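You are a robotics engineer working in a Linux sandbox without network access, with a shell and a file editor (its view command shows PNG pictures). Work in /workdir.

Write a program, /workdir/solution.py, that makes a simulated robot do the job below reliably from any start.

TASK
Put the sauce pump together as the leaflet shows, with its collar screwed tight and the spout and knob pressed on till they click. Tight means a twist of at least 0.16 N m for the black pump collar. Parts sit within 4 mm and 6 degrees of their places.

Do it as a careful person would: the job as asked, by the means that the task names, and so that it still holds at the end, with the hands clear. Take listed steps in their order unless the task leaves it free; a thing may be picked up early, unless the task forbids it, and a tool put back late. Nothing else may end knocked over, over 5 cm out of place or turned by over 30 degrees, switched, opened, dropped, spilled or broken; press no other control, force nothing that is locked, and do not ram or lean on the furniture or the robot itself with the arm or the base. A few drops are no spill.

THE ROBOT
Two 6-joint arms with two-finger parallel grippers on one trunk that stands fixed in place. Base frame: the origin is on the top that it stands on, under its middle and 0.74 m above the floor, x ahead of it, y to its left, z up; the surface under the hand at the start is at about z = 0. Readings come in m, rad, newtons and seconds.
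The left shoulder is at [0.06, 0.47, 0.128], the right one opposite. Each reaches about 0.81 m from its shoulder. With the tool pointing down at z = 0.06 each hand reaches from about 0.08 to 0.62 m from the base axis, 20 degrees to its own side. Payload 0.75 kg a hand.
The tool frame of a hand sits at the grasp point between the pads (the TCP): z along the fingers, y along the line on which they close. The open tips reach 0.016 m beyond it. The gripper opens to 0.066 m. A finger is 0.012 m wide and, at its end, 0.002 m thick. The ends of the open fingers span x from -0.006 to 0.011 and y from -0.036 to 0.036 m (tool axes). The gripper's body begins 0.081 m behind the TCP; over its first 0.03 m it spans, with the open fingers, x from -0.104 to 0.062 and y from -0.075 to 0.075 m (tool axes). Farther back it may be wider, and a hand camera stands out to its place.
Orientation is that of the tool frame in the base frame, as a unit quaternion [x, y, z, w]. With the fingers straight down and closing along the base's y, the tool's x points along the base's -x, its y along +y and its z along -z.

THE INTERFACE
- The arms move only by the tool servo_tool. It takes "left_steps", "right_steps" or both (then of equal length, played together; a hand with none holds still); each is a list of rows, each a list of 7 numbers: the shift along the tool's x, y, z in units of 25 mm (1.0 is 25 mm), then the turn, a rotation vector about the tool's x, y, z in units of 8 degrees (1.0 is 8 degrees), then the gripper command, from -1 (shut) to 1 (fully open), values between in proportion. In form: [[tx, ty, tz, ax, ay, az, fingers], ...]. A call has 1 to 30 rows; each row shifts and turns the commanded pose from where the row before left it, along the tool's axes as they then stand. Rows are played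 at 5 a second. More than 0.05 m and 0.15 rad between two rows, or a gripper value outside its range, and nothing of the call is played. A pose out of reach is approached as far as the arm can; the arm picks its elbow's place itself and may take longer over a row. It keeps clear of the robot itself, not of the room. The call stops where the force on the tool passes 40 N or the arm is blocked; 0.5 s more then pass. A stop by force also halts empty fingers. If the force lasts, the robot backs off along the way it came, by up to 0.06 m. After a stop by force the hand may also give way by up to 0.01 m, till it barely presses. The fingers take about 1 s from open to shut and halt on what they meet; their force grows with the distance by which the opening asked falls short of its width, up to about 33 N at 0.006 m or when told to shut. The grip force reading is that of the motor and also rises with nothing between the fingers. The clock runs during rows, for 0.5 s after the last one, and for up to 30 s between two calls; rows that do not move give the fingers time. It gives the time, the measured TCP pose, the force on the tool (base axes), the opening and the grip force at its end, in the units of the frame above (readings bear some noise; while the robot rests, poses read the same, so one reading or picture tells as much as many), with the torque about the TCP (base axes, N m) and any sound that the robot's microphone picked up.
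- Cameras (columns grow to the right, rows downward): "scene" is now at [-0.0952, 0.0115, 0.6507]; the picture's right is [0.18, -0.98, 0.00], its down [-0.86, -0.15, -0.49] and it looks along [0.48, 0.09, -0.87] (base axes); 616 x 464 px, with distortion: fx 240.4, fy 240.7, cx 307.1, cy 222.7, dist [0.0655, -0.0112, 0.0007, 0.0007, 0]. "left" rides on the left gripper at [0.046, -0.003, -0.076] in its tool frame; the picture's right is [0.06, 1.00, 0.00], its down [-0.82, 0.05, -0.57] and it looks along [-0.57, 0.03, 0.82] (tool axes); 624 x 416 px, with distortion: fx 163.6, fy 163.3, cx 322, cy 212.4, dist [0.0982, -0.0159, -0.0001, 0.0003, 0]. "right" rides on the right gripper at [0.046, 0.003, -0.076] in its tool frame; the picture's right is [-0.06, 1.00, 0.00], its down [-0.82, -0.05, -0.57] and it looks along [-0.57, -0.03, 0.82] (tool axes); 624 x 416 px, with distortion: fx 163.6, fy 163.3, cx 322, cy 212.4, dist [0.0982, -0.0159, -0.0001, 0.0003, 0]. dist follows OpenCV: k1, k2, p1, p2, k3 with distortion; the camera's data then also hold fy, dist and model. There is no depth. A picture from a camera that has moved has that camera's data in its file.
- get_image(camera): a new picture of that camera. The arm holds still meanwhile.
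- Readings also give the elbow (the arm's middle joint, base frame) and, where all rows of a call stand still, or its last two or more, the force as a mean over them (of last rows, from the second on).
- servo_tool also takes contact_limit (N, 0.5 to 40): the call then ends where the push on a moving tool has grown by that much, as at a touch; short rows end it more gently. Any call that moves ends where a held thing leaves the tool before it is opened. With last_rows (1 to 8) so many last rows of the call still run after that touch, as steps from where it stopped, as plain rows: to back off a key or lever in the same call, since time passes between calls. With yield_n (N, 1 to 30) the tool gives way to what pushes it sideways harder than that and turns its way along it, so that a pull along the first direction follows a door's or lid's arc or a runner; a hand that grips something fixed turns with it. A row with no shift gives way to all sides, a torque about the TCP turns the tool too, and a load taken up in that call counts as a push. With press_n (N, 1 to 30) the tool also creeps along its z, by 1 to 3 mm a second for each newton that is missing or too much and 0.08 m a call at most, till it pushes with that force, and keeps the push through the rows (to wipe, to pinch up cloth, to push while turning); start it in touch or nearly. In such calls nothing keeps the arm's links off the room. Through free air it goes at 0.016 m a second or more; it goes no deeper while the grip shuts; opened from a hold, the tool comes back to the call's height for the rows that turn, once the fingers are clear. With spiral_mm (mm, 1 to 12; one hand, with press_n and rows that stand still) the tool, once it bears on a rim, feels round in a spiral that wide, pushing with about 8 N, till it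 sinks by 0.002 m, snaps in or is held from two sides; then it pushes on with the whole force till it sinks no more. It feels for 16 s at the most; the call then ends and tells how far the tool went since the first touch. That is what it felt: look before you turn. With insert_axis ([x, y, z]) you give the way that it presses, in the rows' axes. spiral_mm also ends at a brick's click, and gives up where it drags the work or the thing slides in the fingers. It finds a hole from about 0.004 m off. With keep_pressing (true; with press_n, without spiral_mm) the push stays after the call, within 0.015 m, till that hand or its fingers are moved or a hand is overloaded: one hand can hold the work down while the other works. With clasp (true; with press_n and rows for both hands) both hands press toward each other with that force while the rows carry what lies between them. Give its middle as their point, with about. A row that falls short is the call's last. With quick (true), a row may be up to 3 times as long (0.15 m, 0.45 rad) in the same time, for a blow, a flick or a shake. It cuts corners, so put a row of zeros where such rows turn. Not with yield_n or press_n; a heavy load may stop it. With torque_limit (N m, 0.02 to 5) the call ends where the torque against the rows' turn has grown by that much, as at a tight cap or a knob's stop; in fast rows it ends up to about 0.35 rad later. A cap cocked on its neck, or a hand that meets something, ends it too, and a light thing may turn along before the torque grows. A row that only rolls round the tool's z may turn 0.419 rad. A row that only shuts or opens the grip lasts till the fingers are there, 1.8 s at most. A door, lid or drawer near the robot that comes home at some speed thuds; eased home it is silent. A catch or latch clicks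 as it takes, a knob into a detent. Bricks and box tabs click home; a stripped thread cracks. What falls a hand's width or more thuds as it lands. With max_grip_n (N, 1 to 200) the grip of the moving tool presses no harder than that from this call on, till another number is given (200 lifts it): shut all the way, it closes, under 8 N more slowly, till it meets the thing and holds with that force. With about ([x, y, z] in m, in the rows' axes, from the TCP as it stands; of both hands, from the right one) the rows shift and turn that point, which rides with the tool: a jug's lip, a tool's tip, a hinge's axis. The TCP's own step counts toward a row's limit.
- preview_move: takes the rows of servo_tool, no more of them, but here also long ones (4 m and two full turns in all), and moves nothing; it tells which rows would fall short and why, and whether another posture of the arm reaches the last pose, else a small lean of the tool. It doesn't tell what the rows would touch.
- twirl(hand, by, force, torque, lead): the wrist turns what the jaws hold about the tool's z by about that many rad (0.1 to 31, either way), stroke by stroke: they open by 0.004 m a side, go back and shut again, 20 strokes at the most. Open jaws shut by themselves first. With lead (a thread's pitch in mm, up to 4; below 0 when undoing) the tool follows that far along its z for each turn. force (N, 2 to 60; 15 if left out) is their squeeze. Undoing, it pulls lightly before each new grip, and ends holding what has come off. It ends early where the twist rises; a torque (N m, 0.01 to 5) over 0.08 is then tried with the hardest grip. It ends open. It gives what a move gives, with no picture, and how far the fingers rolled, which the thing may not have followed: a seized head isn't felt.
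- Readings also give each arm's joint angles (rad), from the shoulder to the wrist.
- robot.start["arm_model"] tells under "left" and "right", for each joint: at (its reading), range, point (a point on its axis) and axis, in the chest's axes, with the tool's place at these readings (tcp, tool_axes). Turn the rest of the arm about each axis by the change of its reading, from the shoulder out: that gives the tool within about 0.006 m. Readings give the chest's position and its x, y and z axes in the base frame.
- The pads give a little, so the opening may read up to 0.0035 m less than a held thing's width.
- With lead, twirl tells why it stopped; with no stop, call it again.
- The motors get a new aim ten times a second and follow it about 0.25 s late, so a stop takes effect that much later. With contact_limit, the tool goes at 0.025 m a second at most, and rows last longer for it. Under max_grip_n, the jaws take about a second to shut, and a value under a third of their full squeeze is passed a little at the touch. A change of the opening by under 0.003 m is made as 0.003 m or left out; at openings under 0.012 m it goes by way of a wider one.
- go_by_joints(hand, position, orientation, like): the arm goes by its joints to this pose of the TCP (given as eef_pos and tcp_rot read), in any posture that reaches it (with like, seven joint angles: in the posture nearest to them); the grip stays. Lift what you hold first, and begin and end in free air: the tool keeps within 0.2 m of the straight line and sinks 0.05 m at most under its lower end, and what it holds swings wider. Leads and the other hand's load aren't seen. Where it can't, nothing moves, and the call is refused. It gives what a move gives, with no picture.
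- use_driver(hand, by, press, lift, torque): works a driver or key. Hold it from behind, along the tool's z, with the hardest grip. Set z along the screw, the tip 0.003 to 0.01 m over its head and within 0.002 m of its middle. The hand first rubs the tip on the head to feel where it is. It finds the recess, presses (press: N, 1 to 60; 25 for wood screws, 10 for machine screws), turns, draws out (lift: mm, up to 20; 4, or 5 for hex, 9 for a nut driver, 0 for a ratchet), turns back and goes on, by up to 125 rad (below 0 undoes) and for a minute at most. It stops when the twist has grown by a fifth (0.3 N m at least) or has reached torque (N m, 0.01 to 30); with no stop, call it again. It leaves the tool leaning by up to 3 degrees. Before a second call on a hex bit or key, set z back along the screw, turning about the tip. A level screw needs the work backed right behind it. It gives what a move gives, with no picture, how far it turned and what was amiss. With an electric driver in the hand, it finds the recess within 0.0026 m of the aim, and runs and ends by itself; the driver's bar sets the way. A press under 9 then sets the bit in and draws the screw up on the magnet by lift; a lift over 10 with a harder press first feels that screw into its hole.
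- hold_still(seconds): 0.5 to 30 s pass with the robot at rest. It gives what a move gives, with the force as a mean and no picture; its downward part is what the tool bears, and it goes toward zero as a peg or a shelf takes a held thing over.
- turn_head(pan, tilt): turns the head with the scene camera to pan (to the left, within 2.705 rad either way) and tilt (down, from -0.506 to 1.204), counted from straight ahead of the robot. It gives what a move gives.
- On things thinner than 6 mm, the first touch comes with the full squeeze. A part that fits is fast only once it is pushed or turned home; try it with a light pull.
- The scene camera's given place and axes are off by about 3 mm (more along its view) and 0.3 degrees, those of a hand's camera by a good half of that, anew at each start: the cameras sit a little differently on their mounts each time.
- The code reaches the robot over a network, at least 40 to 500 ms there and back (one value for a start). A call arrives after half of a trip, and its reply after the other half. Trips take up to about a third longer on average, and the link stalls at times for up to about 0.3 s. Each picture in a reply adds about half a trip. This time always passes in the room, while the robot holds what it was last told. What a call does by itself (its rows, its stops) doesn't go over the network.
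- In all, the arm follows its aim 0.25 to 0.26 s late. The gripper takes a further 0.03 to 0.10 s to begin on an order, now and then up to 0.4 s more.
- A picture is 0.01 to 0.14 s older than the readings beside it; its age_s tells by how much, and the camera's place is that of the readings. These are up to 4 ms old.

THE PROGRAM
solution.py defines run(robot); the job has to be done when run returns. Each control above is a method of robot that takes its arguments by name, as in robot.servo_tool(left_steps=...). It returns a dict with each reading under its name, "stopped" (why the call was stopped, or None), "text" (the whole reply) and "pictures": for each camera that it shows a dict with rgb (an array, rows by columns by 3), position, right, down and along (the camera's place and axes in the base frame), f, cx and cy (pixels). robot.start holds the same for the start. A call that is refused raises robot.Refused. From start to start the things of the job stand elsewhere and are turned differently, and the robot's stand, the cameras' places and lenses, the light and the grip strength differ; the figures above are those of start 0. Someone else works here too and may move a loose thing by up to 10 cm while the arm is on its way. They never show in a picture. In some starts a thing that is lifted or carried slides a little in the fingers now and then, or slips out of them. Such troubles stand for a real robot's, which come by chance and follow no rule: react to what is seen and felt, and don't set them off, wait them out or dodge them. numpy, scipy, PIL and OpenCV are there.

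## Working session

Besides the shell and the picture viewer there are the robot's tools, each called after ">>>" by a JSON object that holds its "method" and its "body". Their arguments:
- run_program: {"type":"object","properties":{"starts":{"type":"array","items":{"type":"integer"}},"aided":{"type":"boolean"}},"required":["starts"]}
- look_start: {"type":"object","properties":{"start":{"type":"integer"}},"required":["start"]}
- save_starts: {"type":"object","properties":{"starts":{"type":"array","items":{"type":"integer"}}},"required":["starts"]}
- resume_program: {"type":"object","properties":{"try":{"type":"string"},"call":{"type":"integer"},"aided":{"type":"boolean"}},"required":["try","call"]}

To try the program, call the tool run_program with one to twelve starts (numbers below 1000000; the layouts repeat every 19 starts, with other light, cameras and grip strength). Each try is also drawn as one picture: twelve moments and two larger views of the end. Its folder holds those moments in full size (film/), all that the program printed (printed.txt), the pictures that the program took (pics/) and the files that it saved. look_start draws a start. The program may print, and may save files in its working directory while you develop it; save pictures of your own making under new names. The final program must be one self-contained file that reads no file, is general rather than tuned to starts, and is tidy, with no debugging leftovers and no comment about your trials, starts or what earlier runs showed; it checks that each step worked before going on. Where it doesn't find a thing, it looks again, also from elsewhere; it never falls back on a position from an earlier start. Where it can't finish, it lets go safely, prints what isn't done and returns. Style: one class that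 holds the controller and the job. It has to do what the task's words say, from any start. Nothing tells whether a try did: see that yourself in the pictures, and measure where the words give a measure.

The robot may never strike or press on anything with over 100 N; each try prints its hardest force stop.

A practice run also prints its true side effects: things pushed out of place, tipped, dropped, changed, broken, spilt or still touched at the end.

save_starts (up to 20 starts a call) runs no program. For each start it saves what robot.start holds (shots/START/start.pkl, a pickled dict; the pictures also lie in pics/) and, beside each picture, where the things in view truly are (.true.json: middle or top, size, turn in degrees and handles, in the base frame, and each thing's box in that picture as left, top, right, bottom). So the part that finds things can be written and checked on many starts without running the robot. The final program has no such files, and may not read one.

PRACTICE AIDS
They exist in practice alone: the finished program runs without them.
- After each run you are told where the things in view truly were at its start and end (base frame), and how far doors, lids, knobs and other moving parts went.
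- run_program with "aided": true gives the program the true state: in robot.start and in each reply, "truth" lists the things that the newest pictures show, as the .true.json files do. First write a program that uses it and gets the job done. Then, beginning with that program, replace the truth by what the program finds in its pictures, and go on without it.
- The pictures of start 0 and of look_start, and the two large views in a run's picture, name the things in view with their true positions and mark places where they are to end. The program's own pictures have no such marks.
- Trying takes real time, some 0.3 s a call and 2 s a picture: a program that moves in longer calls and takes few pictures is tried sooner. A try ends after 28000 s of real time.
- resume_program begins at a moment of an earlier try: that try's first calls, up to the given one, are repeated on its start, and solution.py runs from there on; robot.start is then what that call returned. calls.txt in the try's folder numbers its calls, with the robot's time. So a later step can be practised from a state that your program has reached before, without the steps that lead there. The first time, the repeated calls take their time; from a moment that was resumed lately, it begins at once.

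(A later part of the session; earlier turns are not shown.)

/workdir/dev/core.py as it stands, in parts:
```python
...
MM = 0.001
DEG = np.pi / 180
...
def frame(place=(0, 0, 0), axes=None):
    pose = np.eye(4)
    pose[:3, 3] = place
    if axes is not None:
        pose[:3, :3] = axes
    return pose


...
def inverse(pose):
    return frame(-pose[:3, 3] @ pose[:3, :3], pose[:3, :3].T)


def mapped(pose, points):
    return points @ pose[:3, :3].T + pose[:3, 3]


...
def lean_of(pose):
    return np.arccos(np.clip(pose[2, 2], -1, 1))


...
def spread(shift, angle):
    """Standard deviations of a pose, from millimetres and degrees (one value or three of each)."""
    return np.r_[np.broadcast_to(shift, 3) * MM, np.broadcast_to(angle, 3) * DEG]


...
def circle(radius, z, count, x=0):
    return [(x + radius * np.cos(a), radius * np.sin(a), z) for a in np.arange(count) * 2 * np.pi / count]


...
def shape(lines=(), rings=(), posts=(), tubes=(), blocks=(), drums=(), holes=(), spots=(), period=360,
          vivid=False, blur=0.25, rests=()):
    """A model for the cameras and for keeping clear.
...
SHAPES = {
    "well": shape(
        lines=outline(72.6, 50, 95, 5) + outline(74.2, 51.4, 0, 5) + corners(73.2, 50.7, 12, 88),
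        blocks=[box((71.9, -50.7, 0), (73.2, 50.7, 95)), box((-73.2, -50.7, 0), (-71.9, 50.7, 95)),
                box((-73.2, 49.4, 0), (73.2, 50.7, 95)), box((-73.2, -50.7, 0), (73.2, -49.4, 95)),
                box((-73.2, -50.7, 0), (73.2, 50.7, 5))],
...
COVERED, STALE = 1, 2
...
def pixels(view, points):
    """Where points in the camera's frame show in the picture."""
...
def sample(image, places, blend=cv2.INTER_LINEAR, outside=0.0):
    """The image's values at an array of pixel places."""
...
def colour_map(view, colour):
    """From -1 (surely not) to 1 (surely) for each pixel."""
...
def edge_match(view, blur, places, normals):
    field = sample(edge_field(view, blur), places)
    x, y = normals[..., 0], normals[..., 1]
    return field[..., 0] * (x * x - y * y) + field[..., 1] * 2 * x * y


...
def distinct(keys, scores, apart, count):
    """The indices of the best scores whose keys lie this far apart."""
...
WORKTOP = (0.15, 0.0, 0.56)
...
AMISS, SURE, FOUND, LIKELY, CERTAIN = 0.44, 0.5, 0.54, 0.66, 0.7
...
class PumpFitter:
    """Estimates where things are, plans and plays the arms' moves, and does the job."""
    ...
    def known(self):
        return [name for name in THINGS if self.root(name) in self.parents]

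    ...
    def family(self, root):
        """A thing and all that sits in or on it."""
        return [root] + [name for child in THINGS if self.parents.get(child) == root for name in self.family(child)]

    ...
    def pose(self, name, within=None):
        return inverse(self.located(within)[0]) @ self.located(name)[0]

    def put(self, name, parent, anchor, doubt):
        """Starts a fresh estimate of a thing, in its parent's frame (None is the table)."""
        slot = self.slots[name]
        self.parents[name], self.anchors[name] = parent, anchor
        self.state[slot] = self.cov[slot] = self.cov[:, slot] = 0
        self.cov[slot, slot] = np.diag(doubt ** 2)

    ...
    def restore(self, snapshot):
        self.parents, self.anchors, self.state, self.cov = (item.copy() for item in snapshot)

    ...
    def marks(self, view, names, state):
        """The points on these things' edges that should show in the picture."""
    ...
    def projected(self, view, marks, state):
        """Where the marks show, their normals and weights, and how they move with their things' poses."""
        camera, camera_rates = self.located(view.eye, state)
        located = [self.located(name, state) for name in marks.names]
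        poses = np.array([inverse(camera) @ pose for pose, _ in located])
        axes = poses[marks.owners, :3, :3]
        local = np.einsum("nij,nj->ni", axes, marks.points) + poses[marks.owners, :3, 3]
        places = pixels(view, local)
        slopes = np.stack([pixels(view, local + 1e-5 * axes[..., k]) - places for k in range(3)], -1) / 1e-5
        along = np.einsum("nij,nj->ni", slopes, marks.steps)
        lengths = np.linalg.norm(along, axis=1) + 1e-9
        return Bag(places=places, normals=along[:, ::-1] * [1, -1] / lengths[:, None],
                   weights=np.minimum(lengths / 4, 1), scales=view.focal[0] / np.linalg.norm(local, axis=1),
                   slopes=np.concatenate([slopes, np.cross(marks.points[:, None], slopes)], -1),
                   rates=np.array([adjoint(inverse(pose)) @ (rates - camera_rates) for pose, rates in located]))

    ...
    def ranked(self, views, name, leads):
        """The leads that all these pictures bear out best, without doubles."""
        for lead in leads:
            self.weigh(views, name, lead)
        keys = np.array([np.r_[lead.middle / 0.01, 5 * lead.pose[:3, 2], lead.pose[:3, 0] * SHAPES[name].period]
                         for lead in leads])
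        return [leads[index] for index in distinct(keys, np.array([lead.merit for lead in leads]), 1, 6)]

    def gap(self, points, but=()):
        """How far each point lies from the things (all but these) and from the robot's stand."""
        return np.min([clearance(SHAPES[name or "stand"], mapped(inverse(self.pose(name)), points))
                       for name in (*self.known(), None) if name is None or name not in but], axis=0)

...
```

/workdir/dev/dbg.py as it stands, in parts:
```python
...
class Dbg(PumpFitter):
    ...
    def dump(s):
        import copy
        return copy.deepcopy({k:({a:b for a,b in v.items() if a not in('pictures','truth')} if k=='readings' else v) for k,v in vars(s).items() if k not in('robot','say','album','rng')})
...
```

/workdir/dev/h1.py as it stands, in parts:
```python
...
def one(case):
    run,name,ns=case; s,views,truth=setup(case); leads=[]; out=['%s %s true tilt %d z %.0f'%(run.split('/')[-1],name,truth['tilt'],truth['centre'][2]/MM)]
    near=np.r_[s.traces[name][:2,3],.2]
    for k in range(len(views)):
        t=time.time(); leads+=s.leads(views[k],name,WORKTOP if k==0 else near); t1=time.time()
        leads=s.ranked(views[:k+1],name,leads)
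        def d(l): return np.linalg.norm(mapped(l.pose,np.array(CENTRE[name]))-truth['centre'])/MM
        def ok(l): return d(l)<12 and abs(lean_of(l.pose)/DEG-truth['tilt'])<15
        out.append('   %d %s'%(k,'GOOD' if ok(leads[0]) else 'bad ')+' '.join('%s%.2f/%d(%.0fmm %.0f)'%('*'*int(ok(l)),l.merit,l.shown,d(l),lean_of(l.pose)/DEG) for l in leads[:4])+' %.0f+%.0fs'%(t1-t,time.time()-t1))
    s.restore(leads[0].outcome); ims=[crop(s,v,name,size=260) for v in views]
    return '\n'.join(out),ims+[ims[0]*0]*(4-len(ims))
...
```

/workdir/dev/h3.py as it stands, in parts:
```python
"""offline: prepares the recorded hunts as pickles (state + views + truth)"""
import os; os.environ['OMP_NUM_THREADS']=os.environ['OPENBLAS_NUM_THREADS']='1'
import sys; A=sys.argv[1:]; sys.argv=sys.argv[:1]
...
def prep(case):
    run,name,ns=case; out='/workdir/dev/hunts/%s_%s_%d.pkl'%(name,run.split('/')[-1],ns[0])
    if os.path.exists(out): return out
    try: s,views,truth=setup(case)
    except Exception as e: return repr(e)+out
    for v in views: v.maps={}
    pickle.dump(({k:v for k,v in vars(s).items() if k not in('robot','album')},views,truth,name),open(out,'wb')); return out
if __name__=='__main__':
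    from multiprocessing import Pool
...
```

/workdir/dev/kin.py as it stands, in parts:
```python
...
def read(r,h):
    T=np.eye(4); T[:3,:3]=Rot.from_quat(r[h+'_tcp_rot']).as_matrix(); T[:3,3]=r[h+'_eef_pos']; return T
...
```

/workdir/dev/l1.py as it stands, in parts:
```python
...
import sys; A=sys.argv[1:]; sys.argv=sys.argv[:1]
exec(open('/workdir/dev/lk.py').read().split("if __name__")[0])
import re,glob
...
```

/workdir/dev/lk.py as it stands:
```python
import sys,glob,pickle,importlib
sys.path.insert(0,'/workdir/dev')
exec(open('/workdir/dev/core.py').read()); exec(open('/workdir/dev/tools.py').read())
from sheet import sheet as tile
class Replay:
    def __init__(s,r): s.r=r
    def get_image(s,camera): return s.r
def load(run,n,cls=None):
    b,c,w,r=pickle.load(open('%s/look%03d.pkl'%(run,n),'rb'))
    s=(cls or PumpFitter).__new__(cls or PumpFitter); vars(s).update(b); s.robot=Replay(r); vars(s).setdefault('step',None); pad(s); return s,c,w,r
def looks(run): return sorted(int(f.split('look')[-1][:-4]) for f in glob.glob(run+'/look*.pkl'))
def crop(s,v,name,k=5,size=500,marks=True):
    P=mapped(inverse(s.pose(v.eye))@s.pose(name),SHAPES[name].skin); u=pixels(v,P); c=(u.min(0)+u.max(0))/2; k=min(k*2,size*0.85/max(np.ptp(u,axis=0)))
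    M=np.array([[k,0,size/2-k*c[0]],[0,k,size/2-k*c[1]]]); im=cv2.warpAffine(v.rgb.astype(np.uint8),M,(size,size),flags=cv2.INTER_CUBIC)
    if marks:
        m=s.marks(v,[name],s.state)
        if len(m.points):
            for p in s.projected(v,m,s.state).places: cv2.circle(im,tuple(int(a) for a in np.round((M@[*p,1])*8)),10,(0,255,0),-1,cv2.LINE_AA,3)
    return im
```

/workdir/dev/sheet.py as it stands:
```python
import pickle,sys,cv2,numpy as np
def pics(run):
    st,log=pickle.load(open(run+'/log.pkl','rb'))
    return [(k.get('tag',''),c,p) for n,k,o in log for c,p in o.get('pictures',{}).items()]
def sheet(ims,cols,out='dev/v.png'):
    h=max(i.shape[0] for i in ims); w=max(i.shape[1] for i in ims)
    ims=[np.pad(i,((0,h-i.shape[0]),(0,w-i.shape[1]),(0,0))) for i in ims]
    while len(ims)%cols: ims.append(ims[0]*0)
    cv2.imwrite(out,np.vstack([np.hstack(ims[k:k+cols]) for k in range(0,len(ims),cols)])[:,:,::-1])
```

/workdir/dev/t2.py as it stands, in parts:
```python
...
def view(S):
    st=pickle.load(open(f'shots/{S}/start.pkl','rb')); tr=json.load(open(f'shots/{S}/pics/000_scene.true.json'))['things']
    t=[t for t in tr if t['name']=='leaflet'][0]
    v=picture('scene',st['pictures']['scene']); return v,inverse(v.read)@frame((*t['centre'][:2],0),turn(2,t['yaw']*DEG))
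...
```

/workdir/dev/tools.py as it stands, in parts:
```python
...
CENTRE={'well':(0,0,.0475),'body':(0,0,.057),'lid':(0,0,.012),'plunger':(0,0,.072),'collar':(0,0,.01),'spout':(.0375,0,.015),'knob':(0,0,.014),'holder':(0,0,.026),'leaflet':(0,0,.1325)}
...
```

```bash
cd /workdir; cat > dev/h4.py <<'EOF'
"""offline: hunts on the prepared pickles. usage: h4.py pattern..."""
import os; os.environ['OMP_NUM_THREADS']=os.environ['OPENBLAS_NUM_THREADS']='1'
import sys; A=sys.argv[1:]; sys.argv=sys.argv[:1]
exec(open('/workdir/dev/lk.py').read())
cv2.setNumThreads(1)
def get(f):
    d,views,truth,name=pickle.load(open(f,'rb')); s=PumpFitter.__new__(PumpFitter); vars(s).update(d); s.album=[]; s.random=np.random.default_rng(1); return s,views,truth,name
def at(s,v,c,size=260,span=.075):
    p=mapped(inverse(s.pose(v.eye)),np.array(c)); u=pixels(v,p); k=size/2/(v.focal[0]*span/np.linalg.norm(p))
    return cv2.warpAffine(v.rgb.astype(np.uint8),np.array([[k,0,size/2-k*u[0]],[0,k,size/2-k*u[1]]]),(size,size),flags=cv2.INTER_CUBIC),k,u
def drawn(s,v,c,name,size=260):
    im,k,u=at(s,v,c,size); m=s.marks(v,[name],s.state)
    if len(m.points):
        for p in s.projected(v,m,s.state).places: cv2.circle(im,tuple(int(a) for a in np.round(((p-u)*k+size/2)*8)),7,(0,255,0),-1,cv2.LINE_AA,3)
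    return im
def files(A): return [f for f in sorted(glob.glob('/workdir/dev/hunts/*.pkl')) if not A or any(a in f for a in A)]
def one(f):
    s,views,truth,name=get(f); leads=[]; t0=time.time(); out=[]
    def d(l): return np.linalg.norm(mapped(l.pose,np.array(CENTRE[name]))-truth['centre'])/MM
    def ok(l): return d(l)<12 and abs(lean_of(l.pose)/DEG-truth['tilt'])<12
    for k in range(len(views)):
        leads=step(s,views[:k+1],name,leads,truth)
        best,second=(leads+2*[Bag(merit=0,shown=0)])[:2]
        if best.shown>2 and best.merit>max(LIKELY,second.merit+0.04): break
    o='%-28s t%3d z%3.0f %d/%d %s'%(f.split('/')[-1][:-4],truth['tilt'],truth['centre'][2]/MM,k+1,len(views),'GOOD ' if ok(leads[0]) else 'bad  ')+' '.join('%s%.2f/%d(%.0fmm %.0f)'%('*'*int(ok(l)),l.merit,l.shown,d(l),lean_of(l.pose)/DEG) for l in leads[:3])+' %.0fs'%(time.time()-t0)
    s.restore(leads[0].outcome); ims=[drawn(s,v,truth['centre'],name) for v in views]
    cv2.putText(ims[0],f.split('/')[-1][len(name)+1:-4],(4,16),0,.55,(255,255,0),1)
    pickle.dump(ims+[ims[0]*0]*(6-len(ims)),open('/workdir/dev/hunts/'+f.split('/')[-1][:-4]+'.ims','wb'))
    return o
def step(s,views,name,leads,truth):
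    near=WORKTOP if len(views)==1 else np.r_[leads[0].middle[:2] if leads and leads[0].merit>SURE else s.traces[name][:2,3],.2]
    return s.ranked(views,name,leads+s.leads(views[-1],name,near))
if os.path.exists('/workdir/dev/h4x.py'): exec(open('/workdir/dev/h4x.py').read())
if __name__=='__main__' and A[:1]!=['lib']:
    from multiprocessing import Pool
    with Pool(2) as p:
        for o in p.imap(one,files(A)): print(o,flush=True)
EOF
cat > dev/h5.py <<'EOF'
import sys,glob,pickle; sys.path.insert(0,'/workdir/dev')
from sheet import sheet as tile
tile([im for a in sys.argv[1:] for f in sorted(glob.glob('/workdir/dev/hunts/*%s*.ims'%a)) for im in pickle.load(open(f,'rb'))],6,'/workdir/dev/v.png')
EOF
(time python3 dev/h4.py) > dev/h4_base.out 2>&1 & sleep 570; cat dev/h4_base.out
```

```text
body_023_start1_121          t 92 z 17 3/4 GOOD *0.79/3(4mm 93) *0.61/3(7mm 94) *0.57/3(11mm 92) 88s
body_023_start2_116          t 92 z 17 3/4 GOOD *0.76/3(4mm 92) *0.71/3(8mm 92) *0.69/3(4mm 93) 94s
body_023_start3_123          t 83 z 24 3/4 GOOD *0.82/3(3mm 84) 0.72/3(13mm 92) *0.71/3(6mm 86) 85s
body_024_start10_111         t 92 z 17 3/4 GOOD *0.82/3(1mm 92) *0.72/3(6mm 92) *0.68/3(6mm 96) 91s
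body_024_start13_129         t 92 z 17 3/4 GOOD *0.82/3(2mm 90) *0.73/3(10mm 93) *0.68/3(1mm 91) 84s
body_024_start5_121          t  9 z 65 3/4 GOOD *0.78/3(4mm 9) 0.67/3(43mm 7) *0.65/3(12mm 0) 119s
body_031_start65_40          t 44 z116 3/3 GOOD *0.71/3(3mm 45) 0.62/3(27mm 69) 0.60/3(60mm 4) 83s
body_033_start11_47          t  0 z 57 3/3 GOOD *0.81/3(3mm 1) *0.72/3(6mm 2) 0.56/3(57mm 3) 98s
body_033_start4_39           t 92 z 17 3/3 GOOD *0.83/3(4mm 91) *0.66/3(7mm 93) 0.63/3(14mm 94) 109s
body_034_start9_54           t 96 z 62 6/6 bad  0.70/6(16mm 6) 0.69/6(20mm 3) 0.69/6(23mm 2) 138s
body_037_start1_38           t  0 z 57 3/3 GOOD *0.85/3(3mm 1) *0.69/3(9mm 1) 0.69/3(65mm 0) 85s
```

```bash
sleep 575; cat /workdir/dev/h4_base.out | tail -n +12
```

```text
body_037_start3_38           t  0 z 57 3/3 GOOD *0.86/3(4mm 0) 0.62/3(53mm 3) 0.55/3(56mm 87) 81s
collar_023_start1_121        t  0 z 10 3/4 GOOD *0.82/3(1mm 1) 0.69/3(1mm 177) 0.63/3(4mm 158) 20s
collar_023_start3_123        t  0 z 10 3/4 GOOD *0.83/3(3mm 0) 0.72/3(3mm 21) 0.71/3(3mm 169) 21s
collar_024_start10_111       t  0 z 10 4/4 bad  0.75/3(199mm 9) *0.71/4(2mm 1) 0.69/3(193mm 86) 25s
collar_024_start13_129       t  0 z 10 4/4 GOOD *0.81/4(2mm 1) *0.77/4(3mm 12) 0.77/4(2mm 174) 28s
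collar_024_start5_121        t180 z 10 4/4 GOOD *0.84/4(3mm 179) 0.82/4(2mm 1) 0.72/4(7mm 92) 29s
collar_026_start1_235        t 90 z 21 6/6 GOOD *0.81/6(3mm 89) *0.79/6(3mm 91) 0.62/6(10mm 11) 55s
collar_033_start4_341        t180 z 10 3/3 GOOD *0.84/3(3mm 178) 0.81/3(2mm 4) 0.75/3(9mm 93) 27s
collar_034_start6_213        t180 z 10 6/6 GOOD *0.86/6(3mm 179) 0.83/6(3mm 1) 0.78/6(4mm 14) 60s
collar_037_start4_184        t  0 z 10 3/3 GOOD *0.81/3(2mm 1) 0.72/3(5mm 176) 0.70/3(2mm 172) 26s
knob_023_start1_121          t 59 z 16 3/4 GOOD *0.79/3(3mm 58) *0.67/3(4mm 48) 0.66/3(7mm 5) 23s
knob_023_start2_116          t  0 z 14 3/4 GOOD *0.74/3(2mm 3) 0.69/3(5mm 40) 0.67/3(1mm 22) 24s
knob_023_start3_123          t 61 z 16 4/4 bad  0.70/3(2mm 45) *0.67/3(7mm 63) *0.67/3(2mm 63) 34s
knob_024_start13_129         t 98 z 20 3/4 GOOD *0.82/3(2mm 97) 0.73/3(8mm 62) 0.73/3(2mm 47) 25s
knob_024_start5_121          t 59 z 16 3/4 GOOD *0.78/3(3mm 58) 0.66/3(1mm 167) 0.64/3(7mm 7) 28s
knob_026_start1_591          t 98 z 20 3/3 GOOD *0.80/3(4mm 98) 0.74/3(11mm 61) 0.71/3(11mm 9) 30s
knob_031_start73_388         t  0 z 14 3/3 GOOD *0.87/3(1mm 2) 0.77/3(2mm 15) 0.77/3(2mm 18) 29s
knob_032_start79_436         t  0 z 14 4/4 GOOD *0.89/4(3mm 2) 0.84/4(1mm 15) 0.83/4(2mm 14) 39s
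knob_032_start80_405         t  0 z 14 3/3 GOOD *0.87/3(5mm 5) 0.77/3(3mm 20) 0.77/3(3mm 21) 28s
multiprocessing.pool.RemoteTraceback: 
"""
Traceback (most recent call last):
  File "/workdir/dev/h4.py", line 25, in one
    o='%-28s t%3d z%3.0f %d/%d %s'%(f.split('/')[-1][:-4],truth['tilt'],truth['centre'][2]/MM,k+1,len(views),'GOOD ' if ok(leads[0]) else 'bad  ')+' '.join('%s%.2f/%d(%.0fmm %.0f)'%('*'*int(ok(l)),l.merit,l.shown,d(l),lean_of(l.pose)/DEG) for l in leads[:3])+' %.0fs'%(time.time()-t0)
                                                          ~~~~~^^^^^^^^
TypeError: 'NoneType' object is not subscriptable
"""

The above exception was the direct cause of the following exception:

Traceback (most recent call last):
  File "/workdir/dev/h4.py", line 37, in <module>
    for o in p.imap(one,files(A)): print(o,flush=True)
             ~~~~~~^^^^^^^^^^^^^^
TypeError: 'NoneType' object is not subscriptable

real	14m40.154s
user	28m51.762s
sys	0m1.690s
```

```bash
sleep 575; cat /workdir/dev/h4_base.out | tail -n +30 | wc -l
```

```text
26
```

```bash
cd /workdir; python3 - <<'EOF'
import glob,pickle,os,sys
sys.path.insert(0,'/workdir/dev')
for f in sorted(glob.glob('dev/hunts/*.pkl')):
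    d,v,t,n=pickle.load(open(f,'rb'))
    if t is None: print('drop',f); os.remove(f)
    elif n in('spout','plunger','lid'): print(f[10:-4],t['centre'],t['tilt'],len(v))
EOF
(time python3 dev/h4.py spout_ plunger_) > dev/h4_base2.out 2>&1 &
```

```text
drop dev/hunts/knob_033_start4_612.pkl
lid_023_start1_121 [0.254, 0.141, 0.012] 0 4
lid_023_start2_116 [0.141, 0.122, 0.012] 0 4
lid_023_start3_123 [0.299, 0.274, 0.012] 0 4
lid_024_start10_111 [0.398, 0.218, 0.012] 0 4
lid_024_start13_129 [0.268, 0.316, 0.03] 15 4
lid_024_start5_121 [0.175, 0.243, 0.012] 0 4
lid_028_start2_221 [0.365, 0.009, 0.124] 15 3
lid_031_start74_85 [0.196, 0.283, 0.012] 0 3
lid_032_start79_100 [0.218, 0.306, 0.012] 0 3
lid_033_start6_96 [0.26, -0.043, 0.026] 18 3
lid_034_start12_95 [0.286, 0.321, 0.012] 0 6
lid_037_start2_101 [0.171, 0.04, 0.012] 0 3
plunger_023_start1_121 [0.329, -0.12, 0.011] 88 4
plunger_023_start2_116 [0.262, -0.095, 0.011] 88 4
plunger_023_start3_123 [0.31, -0.33, 0.014] 86 4
plunger_024_start10_111 [0.338, -0.225, 0.011] 88 4
plunger_024_start13_129 [0.347, -0.367, 0.011] 88 4
plunger_024_start5_121 [0.202, -0.123, 0.072] 0 4
plunger_026_start1_138 [0.357, -0.162, 0.072] 0 3
plunger_026_start2_149 [0.232, -0.104, 0.011] 88 3
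plunger_032_start75_135 [0.365, -0.191, 0.078] 0 3
plunger_034_start12_172 [0.265, -0.025, 0.072] 0 3
plunger_034_start6_136 [0.326, 0.007, 0.072] 0 3
plunger_037_start1_165 [0.358, -0.157, 0.011] 88 3
plunger_037_start2_176 [0.447, -0.213, 0.03] 111 6
plunger_037_start2_202 [0.447, -0.213, 0.03] 111 3
plunger_037_start5_151 [0.237, -0.101, 0.011] 88 5
plunger_037_start6_143 [0.425, 0.047, 0.011] 88 6
plunger_037_start7_166 [0.304, -0.141, 0.011] 88 3
spout_023_start1_121 [0.19, -0.277, 0.007] 90 4
spout_023_start2_116 [0.243, 0.009, 0.007] 90 4
spout_023_start3_123 [0.33, -0.288, 0.008] 93 4
spout_024_start10_111 [0.133, 0.032, 0.023] 89 4
spout_024_start13_129 [0.186, -0.094, 0.007] 90 4
spout_024_start5_121 [0.29, -0.132, 0.007] 90 4
spout_026_start1_442 [0.345, -0.38, 0.013] 177 4
spout_033_start4_573 [0.139, -0.108, 0.129] 0 3
spout_034_start12_460 [0.363, 0.024, 0.007] 90 4
spout_037_start17_363 [0.499, -0.178, 0.038] 54 3
spout_037_start17_386 [0.498, -0.178, 0.037] 50 4
spout_037_start1_442 [0.35, -0.323, 0.007] 90 3
spout_037_start1_499 [0.277, -0.272, 0.007] 90 3
spout_037_start2_482 [0.271, -0.325, 0.007] 90 3
spout_037_start3_379 [0.267, -0.153, 0.041] 90 6
spout_037_start3_408 [0.262, -0.143, 0.041] 90 6
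spout_037_start3_435 [0.262, -0.142, 0.041] 90 4
spout_037_start4_407 [0.327, -0.188, 0.007] 90 3
spout_037_start5_439 [0.199, -0.284, 0.015] 1 3
spout_037_start7_455 [0.481, -0.216, 0.027] 125 6
```

```bash
sleep 575; cat /workdir/dev/h4_base2.out
```

```text
plunger_023_start1_121       t 88 z 11 4/4 bad  0.64/2(507mm 87) 0.64/2(575mm 87) 0.61/2(564mm 76) 27s
plunger_023_start2_116       t 88 z 11 4/4 bad  0.76/3(421mm 89) 0.74/3(489mm 88) 0.73/2(468mm 85) 32s
plunger_023_start3_123       t 86 z 14 4/4 GOOD *0.74/3(4mm 86) 0.70/4(14mm 90) 0.67/4(53mm 84) 37s
plunger_024_start10_111      t 88 z 11 4/4 GOOD *0.81/4(0mm 88) *0.79/4(5mm 92) 0.67/4(22mm 92) 39s
plunger_024_start13_129      t 88 z 11 3/4 GOOD *0.79/3(1mm 90) 0.72/3(56mm 90) 0.69/3(17mm 89) 26s
plunger_024_start5_121       t  0 z 72 4/4 GOOD *0.76/3(2mm 0) 0.71/2(294mm 4) 0.65/4(84mm 90) 44s
plunger_026_start1_138       t  0 z 72 3/3 GOOD *0.75/3(2mm 0) 0.56/2(254mm 13) 0.55/2(138mm 92) 29s
plunger_026_start2_149       t 88 z 11 3/3 GOOD *0.74/3(3mm 89) 0.62/3(59mm 94) 0.51/3(12mm 93) 27s
plunger_032_start75_135      t  0 z 78 3/3 GOOD *0.83/3(2mm 0) 0.65/1(136mm 86) 0.63/3(20mm 22) 25s
plunger_034_start12_172      t  0 z 72 3/3 GOOD *0.83/3(5mm 0) 0.51/3(86mm 90) 0.45/3(28mm 88) 27s
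plunger_034_start6_136       t  0 z 72 3/3 GOOD *0.81/3(3mm 1) 0.62/3(25mm 2) 0.61/3(42mm 6) 25s
plunger_037_start1_165       t 88 z 11 3/3 GOOD *0.77/3(3mm 88) *0.71/3(8mm 88) 0.66/2(187mm 14) 28s
plunger_037_start2_176       t111 z 30 6/6 bad  0.63/4(180mm 89) 0.62/6(30mm 103) 0.60/4(35mm 88) 53s
plunger_037_start2_202       t111 z 30 3/3 GOOD *0.71/3(6mm 109) 0.60/3(37mm 88) 0.59/3(64mm 91) 25s
plunger_037_start5_151       t 88 z 11 5/5 GOOD *0.82/5(2mm 90) *0.79/5(5mm 91) 0.66/5(19mm 90) 52s
plunger_037_start6_143       t 88 z 11 4/6 bad  0.69/3(90mm 104) 0.62/3(127mm 92) 0.61/4(126mm 8) 33s
plunger_037_start7_166       t 88 z 11 3/3 GOOD *0.76/3(3mm 90) *0.72/3(10mm 87) 0.65/3(45mm 89) 30s
spout_023_start1_121         t 90 z  7 3/4 GOOD *0.77/3(1mm 87) *0.71/3(3mm 102) *0.68/3(4mm 89) 65s
spout_023_start2_116         t 90 z  7 4/4 GOOD *0.79/4(1mm 88) 0.73/4(12mm 174) 0.70/4(6mm 175) 87s
spout_023_start3_123         t 93 z  8 4/4 GOOD *0.72/4(4mm 90) 0.68/3(42mm 5) 0.66/3(56mm 172) 80s
spout_024_start10_111        t 89 z 23 4/4 GOOD *0.79/4(2mm 87) *0.78/4(8mm 88) 0.76/4(13mm 88) 78s
spout_024_start13_129        t 90 z  7 4/4 bad  0.73/1(385mm 5) 0.73/1(430mm 6) 0.72/1(386mm 176) 54s
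spout_024_start5_121         t 90 z  7 3/4 GOOD *0.80/3(3mm 90) 0.71/1(342mm 3) 0.70/1(338mm 91) 78s
spout_026_start1_442         t177 z 13 4/4 GOOD *0.73/4(9mm 177) 0.73/4(7mm 1) *0.71/4(4mm 173) 82s
```

```bash
sleep 480; tail -n +25 /workdir/dev/h4_base2.out; cd /workdir; python3 dev/h5.py spout_037_start17 spout_037_start3_379 spout_037_start3_408 spout_037_start7
```

```text
spout_033_start4_573         t  0 z129 3/3 GOOD *0.83/3(2mm 3) 0.72/3(14mm 7) 0.70/3(10mm 20) 72s
spout_034_start12_460        t 90 z  7 4/4 GOOD *0.80/3(6mm 87) *0.75/4(5mm 89) 0.71/3(55mm 175) 73s
spout_037_start17_363        t 54 z 38 3/3 bad  0.70/3(58mm 3) 0.68/3(37mm 6) 0.62/3(36mm 11) 69s
spout_037_start17_386        t 50 z 37 4/4 bad  0.76/3(33mm 1) 0.67/4(36mm 6) 0.67/4(30mm 8) 84s
spout_037_start1_442         t 90 z  7 3/3 GOOD *0.79/3(4mm 93) 0.66/3(10mm 176) 0.65/3(14mm 2) 77s
spout_037_start1_499         t 90 z  7 3/3 GOOD *0.79/3(3mm 92) 0.68/3(9mm 4) 0.67/3(10mm 5) 96s
spout_037_start2_482         t 90 z  7 3/3 GOOD *0.80/3(4mm 88) 0.70/3(11mm 178) 0.70/3(10mm 167) 98s
spout_037_start3_379         t 90 z 41 6/6 bad  0.64/5(27mm 7) 0.61/5(23mm 3) 0.61/5(19mm 7) 141s
spout_037_start3_408         t 90 z 41 6/6 bad  0.65/6(23mm 4) 0.65/6(5mm 118) 0.64/6(27mm 8) 141s
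spout_037_start3_435         t 90 z 41 4/4 GOOD *0.71/4(2mm 93) 0.64/4(110mm 5) 0.62/4(18mm 172) 106s
spout_037_start4_407         t 90 z  7 3/3 GOOD *0.82/3(4mm 91) *0.73/3(7mm 98) 0.73/3(8mm 174) 104s
```

View /workdir/dev/v.png

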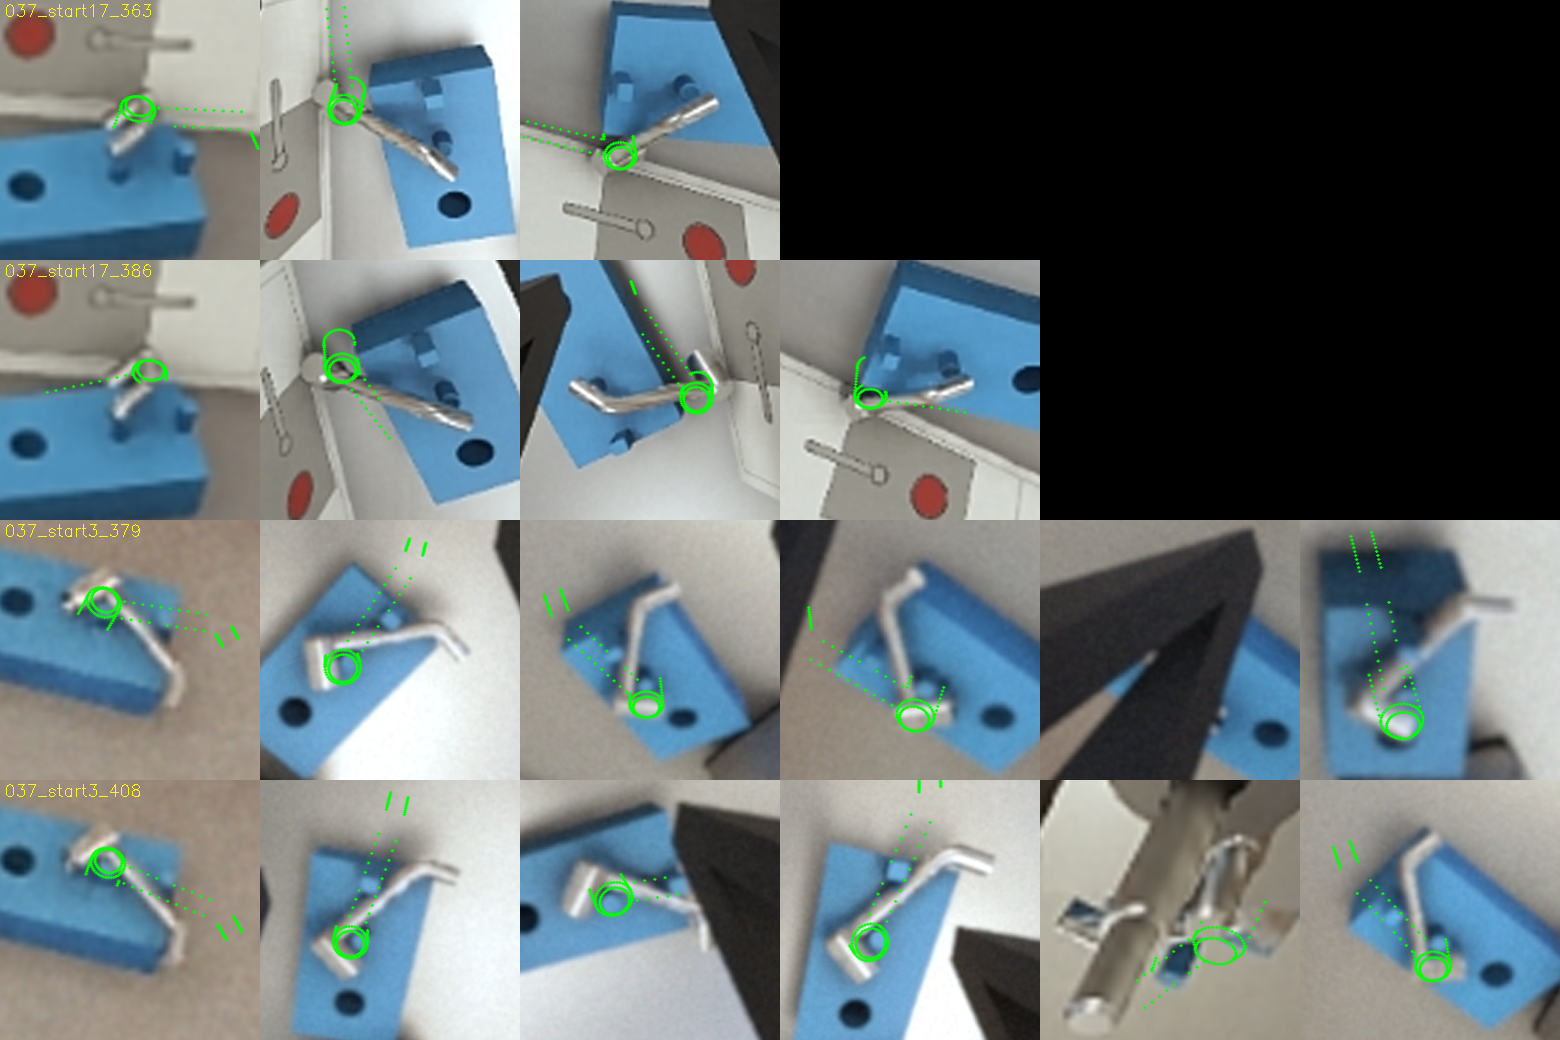

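```bash
cd /workdir; tail -n +36 dev/h4_base2.out; rm -rf dev/src_037; cp -r src dev/src_037; cat dev/ed.py; cat > dev/h6.py <<'EOF'
"""offline: the random search alone"""
import sys; B=sys.argv[1:]; sys.argv=[sys.argv[0],'lib']
exec(open('/workdir/dev/h4.py').read())
def wires_of(model):
    w=[np.r_[a,b,0] for a,b in model.lines]+[np.r_[a,b,r] for a,b,r in model.tubes]
    for x,z,r in model.rings:
        if r>.012: c=np.array(circle(r,z,8,x)); w+=list(np.c_[c,np.roll(c,1,0),np.zeros(8)])
    return np.array(w,np.float32)
def unexplained(s,view,name):
    names=[k for k in s.known() if k not in s.family(name)]
    m=s.marks(view,names,s.state); p=s.projected(view,m,s.state); mask=view.mask.copy()
    poses=np.array([inverse(s.pose(view.eye))@s.pose(k) for k in names])[m.owners]
    ends=[pixels(view,np.einsum('nij,nj->ni',poses[:,:3,:3],m.points+h*m.steps)+poses[:,:3,3]) for h in(-.5,.5)]
    cv2.polylines(mask,np.stack(ends,1).round().astype(np.int32),False,STALE,3)
    return Bag(**{**vars(view),'mask':mask,'maps':{}})
def match(s,view,wires,axes,places,blur):
    back=inverse(s.pose(view.eye)).astype(np.float32)
    ends=(wires[:,:6].reshape(-1,3)@(back[:3,:3]@axes).transpose(0,2,1)+mapped(back,places)[:,None]).reshape(len(axes),-1,2,3)
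    a,b=np.moveaxis(pixels(view,ends),2,0); L=np.linalg.norm(b-a,axis=-1,keepdims=True)+1e-3
    n=(b-a)[...,::-1]*np.float32([1,-1])/L
    half=n*(wires[:,6]*view.focal[0]/np.linalg.norm(ends[:,:,0],axis=-1))[...,None]
    sides=[sum(edge_match(view,blur,a+(b-a)*t+k*half,n) for t in(.17,.5,.83))/3 for k in(-1,1)]
    w=np.sqrt(L[...,0])
    return ((np.minimum(*sides)+.25*(sides[0]+sides[1]))*w).sum(1)/w.sum(1)
def rummage(s,views,name,centre,reach,N=150000):
    model=SHAPES[name]; wires=wires_of(model); middle=(model.skin.max(0)+model.skin.min(0))/2; wires[:,:6]-=np.r_[middle,middle]
    skin=(model.skin-middle)[distinct(model.skin,np.linalg.norm(model.skin-middle,axis=1),np.ptp(model.skin,axis=0).max()/9,40)].astype(np.float32)
    grid=np.moveaxis(np.mgrid[-.22:.22:.004,-.22:.22:.004,0:.2:.004],0,-1)+[*centre[:2],0]
    heights=((s.gap(grid.reshape(-1,3),s.family(name))<.002).reshape(grid.shape[:3])*grid[...,2]).max(2).T.astype(np.float32)
    axes=Rotation.random(N,random_state=s.random).as_matrix().astype(np.float32)
    places=np.float32([*centre[:2],0]+s.random.uniform(-reach,reach,(N,3))*[1,1,0])
    pts=skin@axes.transpose(0,2,1)+places[:,None]
    places[:,2]=(sample(heights,(pts[...,:2]-grid[0,0,0,:2])/.004,cv2.INTER_NEAREST)-pts[...,2]).max(1)
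    size=np.linalg.norm(skin,axis=1).max(); probes=skin[:3] if model.period else np.float32([[0,0,size],[0,0,-size]])
    for blur,count in((3,400),(2,150),(2,60),(1.5,30),(1,20),(1,8)):
        scores=sum(np.concatenate([match(s,v,wires,axes[k:k+10000],places[k:k+10000],blur) for k in range(0,len(axes),10000)]) for v in views)/len(views)
        top=np.argsort(-scores)[:6000]; keys=(probes@axes[top].transpose(0,2,1)+places[top,None]).reshape(len(top),-1)
        best=top[distinct(keys,scores[top],.015,count)]; out=[(scores[k],frame(places[k],axes[k])@frame(-middle)) for k in best]
        noise=s.random.normal(size=(len(best),100,6))*spread(1.3*blur,4*blur); noise[:,0]=0; noise=noise.reshape(-1,6)
        axes=np.float32(np.repeat(axes[best],100,0)@Rotation.from_rotvec(noise[:,3:]).as_matrix()); places=np.float32(np.repeat(places[best],100,0)+noise[:,:3])
    return out
def one(f):
    s,views,truth,name=get(f); t0=time.time(); o='%-26s t%3d z%3.0f'%(f.split('/')[-1][:-4],truth['tilt'],truth['centre'][2]/MM)
    def d(P): return np.linalg.norm(mapped(P,np.array(CENTRE[name]))-truth['centre'])/MM
    def ok(P): return d(P)<12 and abs(lean_of(P)/DEG-truth['tilt'])<14
    V=[unexplained(s,v,name) for v in views]
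    for k in (2,3):
        c=np.array(truth['centre'])+s.random.uniform(-.06,.06,3); out=rummage(s,V[:k],name,c,.11)
        o+=' |%d: '%k+' '.join('%s%.2f'%('*'*int(ok(P)),m) for m,P in out[:5])
    s.put(name,None,out[0][1],spread(0,0)); ims=[drawn(s,v,truth['centre'],name) for v in views]
    cv2.putText(ims[0],f.split('/')[-1][len(name)+1:-4],(4,16),0,.55,(255,255,0),1)
    pickle.dump(ims+[ims[0]*0]*(6-len(ims)),open('/workdir/dev/hunts/'+f.split('/')[-1][:-4]+'.ims','wb'))
    return o+' %.0fs'%(time.time()-t0)
if __name__=='__main__':
    from multiprocessing import Pool
    with Pool(2) as p:
        for o in p.imap(one,files(B)): print(o,flush=True)
EOF
timeout 560 python3 dev/h6.py spout_ plunger_037
```

```text
spout_037_start5_439         t  1 z 15 3/3 GOOD *0.80/3(3mm 2) 0.75/3(3mm 178) 0.74/3(2mm 176) 108s
class Ed:
    def __init__(s,f): s.f='/workdir/'+f; s.s=open(s.f).read()
    def rep(s,a,b,n=1):
        assert s.s.count(a)==n,(s.f,a,s.s.count(a)); s.s=s.s.replace(a,b); open(s.f,'w').write(s.s); return s
    def cut(s,a,b,new):
        i=s.s.index(a); j=s.s.index(b,i+1) if b else len(s.s); s.s=s.s[:i]+new+s.s[j:]; open(s.f,'w').write(s.s); return s
plunger_037_start1_165     t 88 z 11 |2: 0.89 0.87 0.85 0.84 0.83 |3: 0.73 0.72 0.71 0.71 0.71 9s
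plunger_037_start2_176     t111 z 30 |2: 0.50 0.48 0.46 0.44 0.44 |3: 0.39 0.38 0.37 0.37 0.37 8s
plunger_037_start2_202     t111 z 30 |2: 0.65 0.65 0.63 0.63 0.63 |3: 0.55 0.54 0.53 0.52 0.52 8s
plunger_037_start5_151     t 88 z 11 |2: 0.85 0.83 0.83 0.83 0.80 |3: 0.80 0.79 0.78 0.77 0.77 9s
plunger_037_start6_143     t 88 z 11 |2: 0.84 0.75 0.73 0.73 0.69 |3: 0.40 0.38 0.38 0.37 0.37 9s
plunger_037_start7_166     t 88 z 11 |2: 0.84 0.83 0.81 0.80 0.80 |3: 0.86 0.85 0.83 0.82 0.81 8s
spout_023_start1_121       t 90 z  7 |2: 0.80 *0.78 0.76 0.76 0.75 |3: 0.68 0.68 0.65 0.65 0.64 8s
spout_023_start2_116       t 90 z  7 |2: 0.72 0.70 0.69 0.68 0.67 |3: 0.67 *0.66 0.66 0.66 0.65 8s
spout_023_start3_123       t 93 z  8 |2: 0.70 0.70 0.69 0.68 0.67 |3: 0.60 0.58 0.58 0.57 *0.56 7s
spout_024_start10_111      t 89 z 23 |2: 0.93 0.93 0.91 0.89 0.87 |3: 0.85 0.84 0.82 0.82 0.81 7s
spout_024_start13_129      t 90 z  7 |2: 0.55 *0.54 0.54 0.53 0.53 |3: 0.63 0.60 *0.59 0.58 *0.57 5s
spout_024_start5_121       t 90 z  7 |2: 0.82 *0.81 *0.79 0.78 0.78 |3: *0.77 0.73 *0.70 0.70 0.69 5s
spout_026_start1_442       t177 z 13 |2: 0.55 0.55 0.55 0.54 0.53 |3: 0.62 *0.60 0.60 0.59 0.59 6s
spout_033_start4_573       t  0 z129 |2: *0.49 0.44 0.44 0.42 0.42 |3: *0.51 0.45 *0.43 0.43 0.42 5s
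spout_034_start12_460      t 90 z  7 |2: 0.61 0.59 0.58 0.57 0.57 |3: 0.58 0.58 0.57 0.57 0.57 5s
spout_037_start17_363      t 54 z 38 |2: 0.56 0.56 0.55 0.55 0.55 |3: 0.55 0.52 0.51 0.50 0.49 5s
spout_037_start17_386      t 50 z 37 |2: 0.55 0.55 0.55 0.54 0.53 |3: *0.54 *0.51 0.49 *0.48 0.47 5s
spout_037_start1_442       t 90 z  7 |2: 0.67 0.67 0.66 *0.66 0.64 |3: 0.68 0.67 0.67 0.67 0.66 5s
spout_037_start1_499       t 90 z  7 |2: 0.79 0.78 0.73 0.73 0.71 |3: 0.73 0.69 0.69 0.68 0.68 5s
spout_037_start2_482       t 90 z  7 |2: *0.82 0.80 0.80 0.79 *0.78 |3: *0.73 0.69 *0.69 0.68 0.67 5s
spout_037_start3_379       t 90 z 41 |2: 0.71 0.69 0.69 0.68 0.68 |3: 0.68 0.66 0.66 *0.65 0.63 5s
spout_037_start3_408       t 90 z 41 |2: 0.66 0.66 *0.66 0.65 0.63 |3: *0.67 0.66 0.63 0.62 0.62 5s
spout_037_start3_435       t 90 z 41 |2: 0.72 0.72 0.72 0.71 0.70 |3: *0.69 0.68 0.66 0.65 0.63 5s
spout_037_start4_407       t 90 z  7 |2: 0.65 0.65 0.65 0.64 0.64 |3: 0.70 *0.68 0.67 0.66 *0.66 6s
spout_037_start5_439       t  1 z 15 |2: 0.71 0.70 0.69 0.69 0.68 |3: 0.64 *0.64 0.64 0.63 0.62 5s
spout_037_start7_455       t125 z 27 |2: 0.60 0.60 0.60 0.59 0.59 |3: *0.56 *0.53 *0.50 0.49 *0.49 5s
```

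```bash
cd /workdir; python3 dev/h5.py spout_037_start17 spout_037_start3_379 spout_034 spout_037_start1_499 plunger_037_start2_176
```

```text
(no output)
```

View /workdir/dev/v.png

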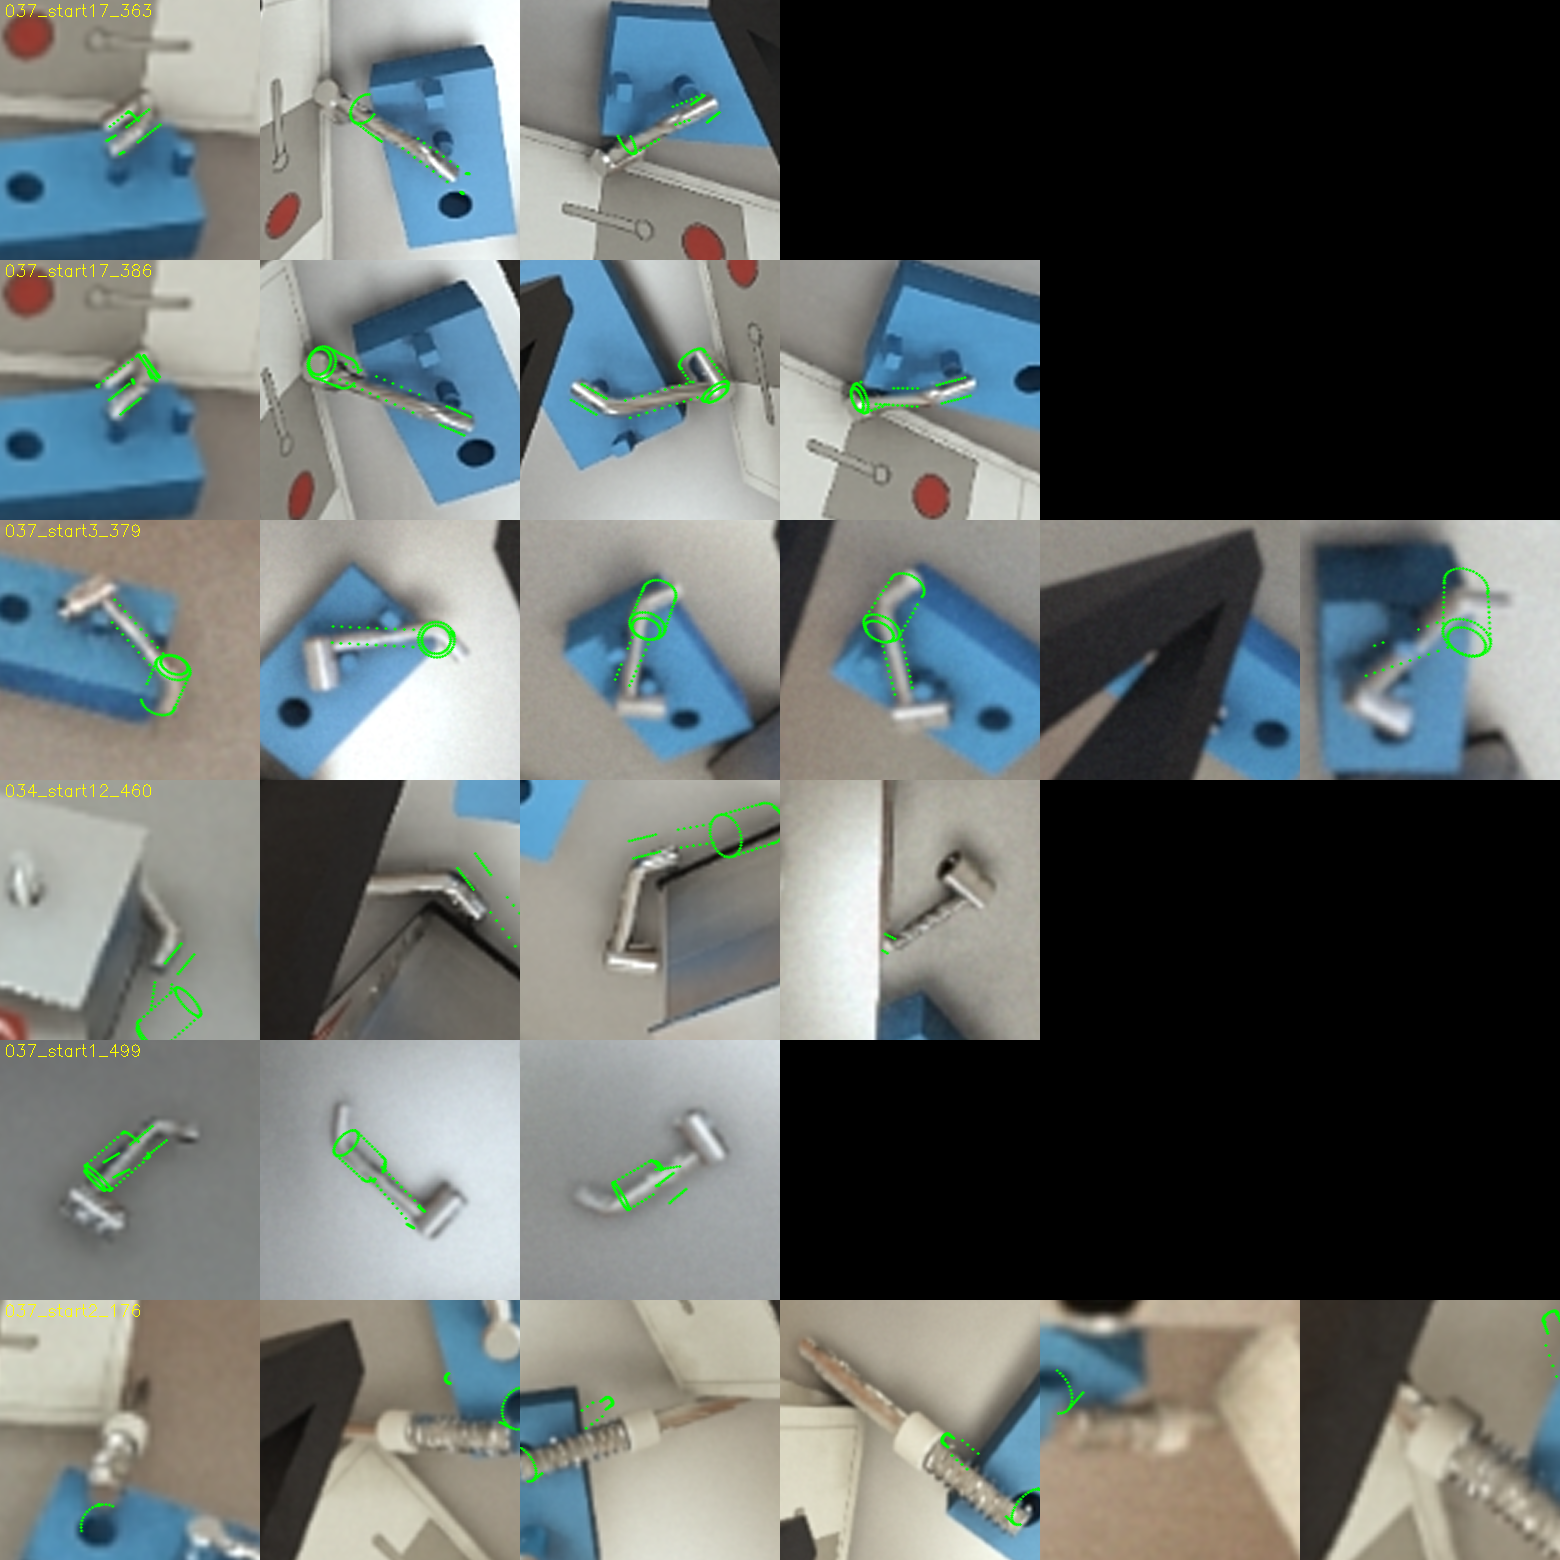

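```bash
cd /workdir; cat > dev/h7.py <<'EOF'
import sys; B=sys.argv[1:]; sys.argv=[sys.argv[0],'lib']
exec(open('/workdir/dev/h4.py').read())
def strange(s,view,name):
    tones=cv2.GaussianBlur(view.tones,(0,0),.8); k=np.ones((3,3),np.uint8)
    e=cv2.morphologyEx(cv2.morphologyEx(tones,cv2.MORPH_GRADIENT,k).mean(2),cv2.MORPH_CLOSE,np.ones((5,5),np.uint8)); e=cv2.erode(e,k)
    level=(np.log2(e/(1.5*np.median(e)+6))*1.5).clip(-1,1)
    blue=colour_map(view,'blue')
    for k in s.known():
        if k not in s.family(name) and k!='holder':
            P=mapped(inverse(s.pose(view.eye))@s.pose(k),SHAPES[k].skin); P=P[P[:,2]>.03]
            if len(P)>2:
                m=np.zeros_like(view.mask); cv2.fillPoly(m,[cv2.convexHull(pixels(view,P).round().astype(np.int32))],1); m=cv2.dilate(m,np.ones((5,5))); level[m>0]=np.minimum(level[m>0],0)
    level=np.minimum(level,1-2*cv2.dilate(blue,np.ones((1,1))).clip(0)); level[view.mask==COVERED]=0; level[view.mask==STALE]=-1
    return level
if __name__=='__main__':
    ims=[]
    for f in files(B):
        s,views,truth,name=get(f)
        for v in views[:3]:
            F=strange(s,v,name); ims+=[at(s,v,truth['centre'],span=.11)[0],at(s,Bag(**{**vars(v),'rgb':np.dstack([F*127+128]*3)}),truth['centre'],span=.11)[0]]
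    tile(ims,6,'/workdir/dev/v.png')
EOF
python3 dev/h7.py spout_037_start17_363 spout_037_start3_379 spout_034 spout_037_start7 plunger_037_start2_176 spout_024_start10
```

```text
(no output)
```

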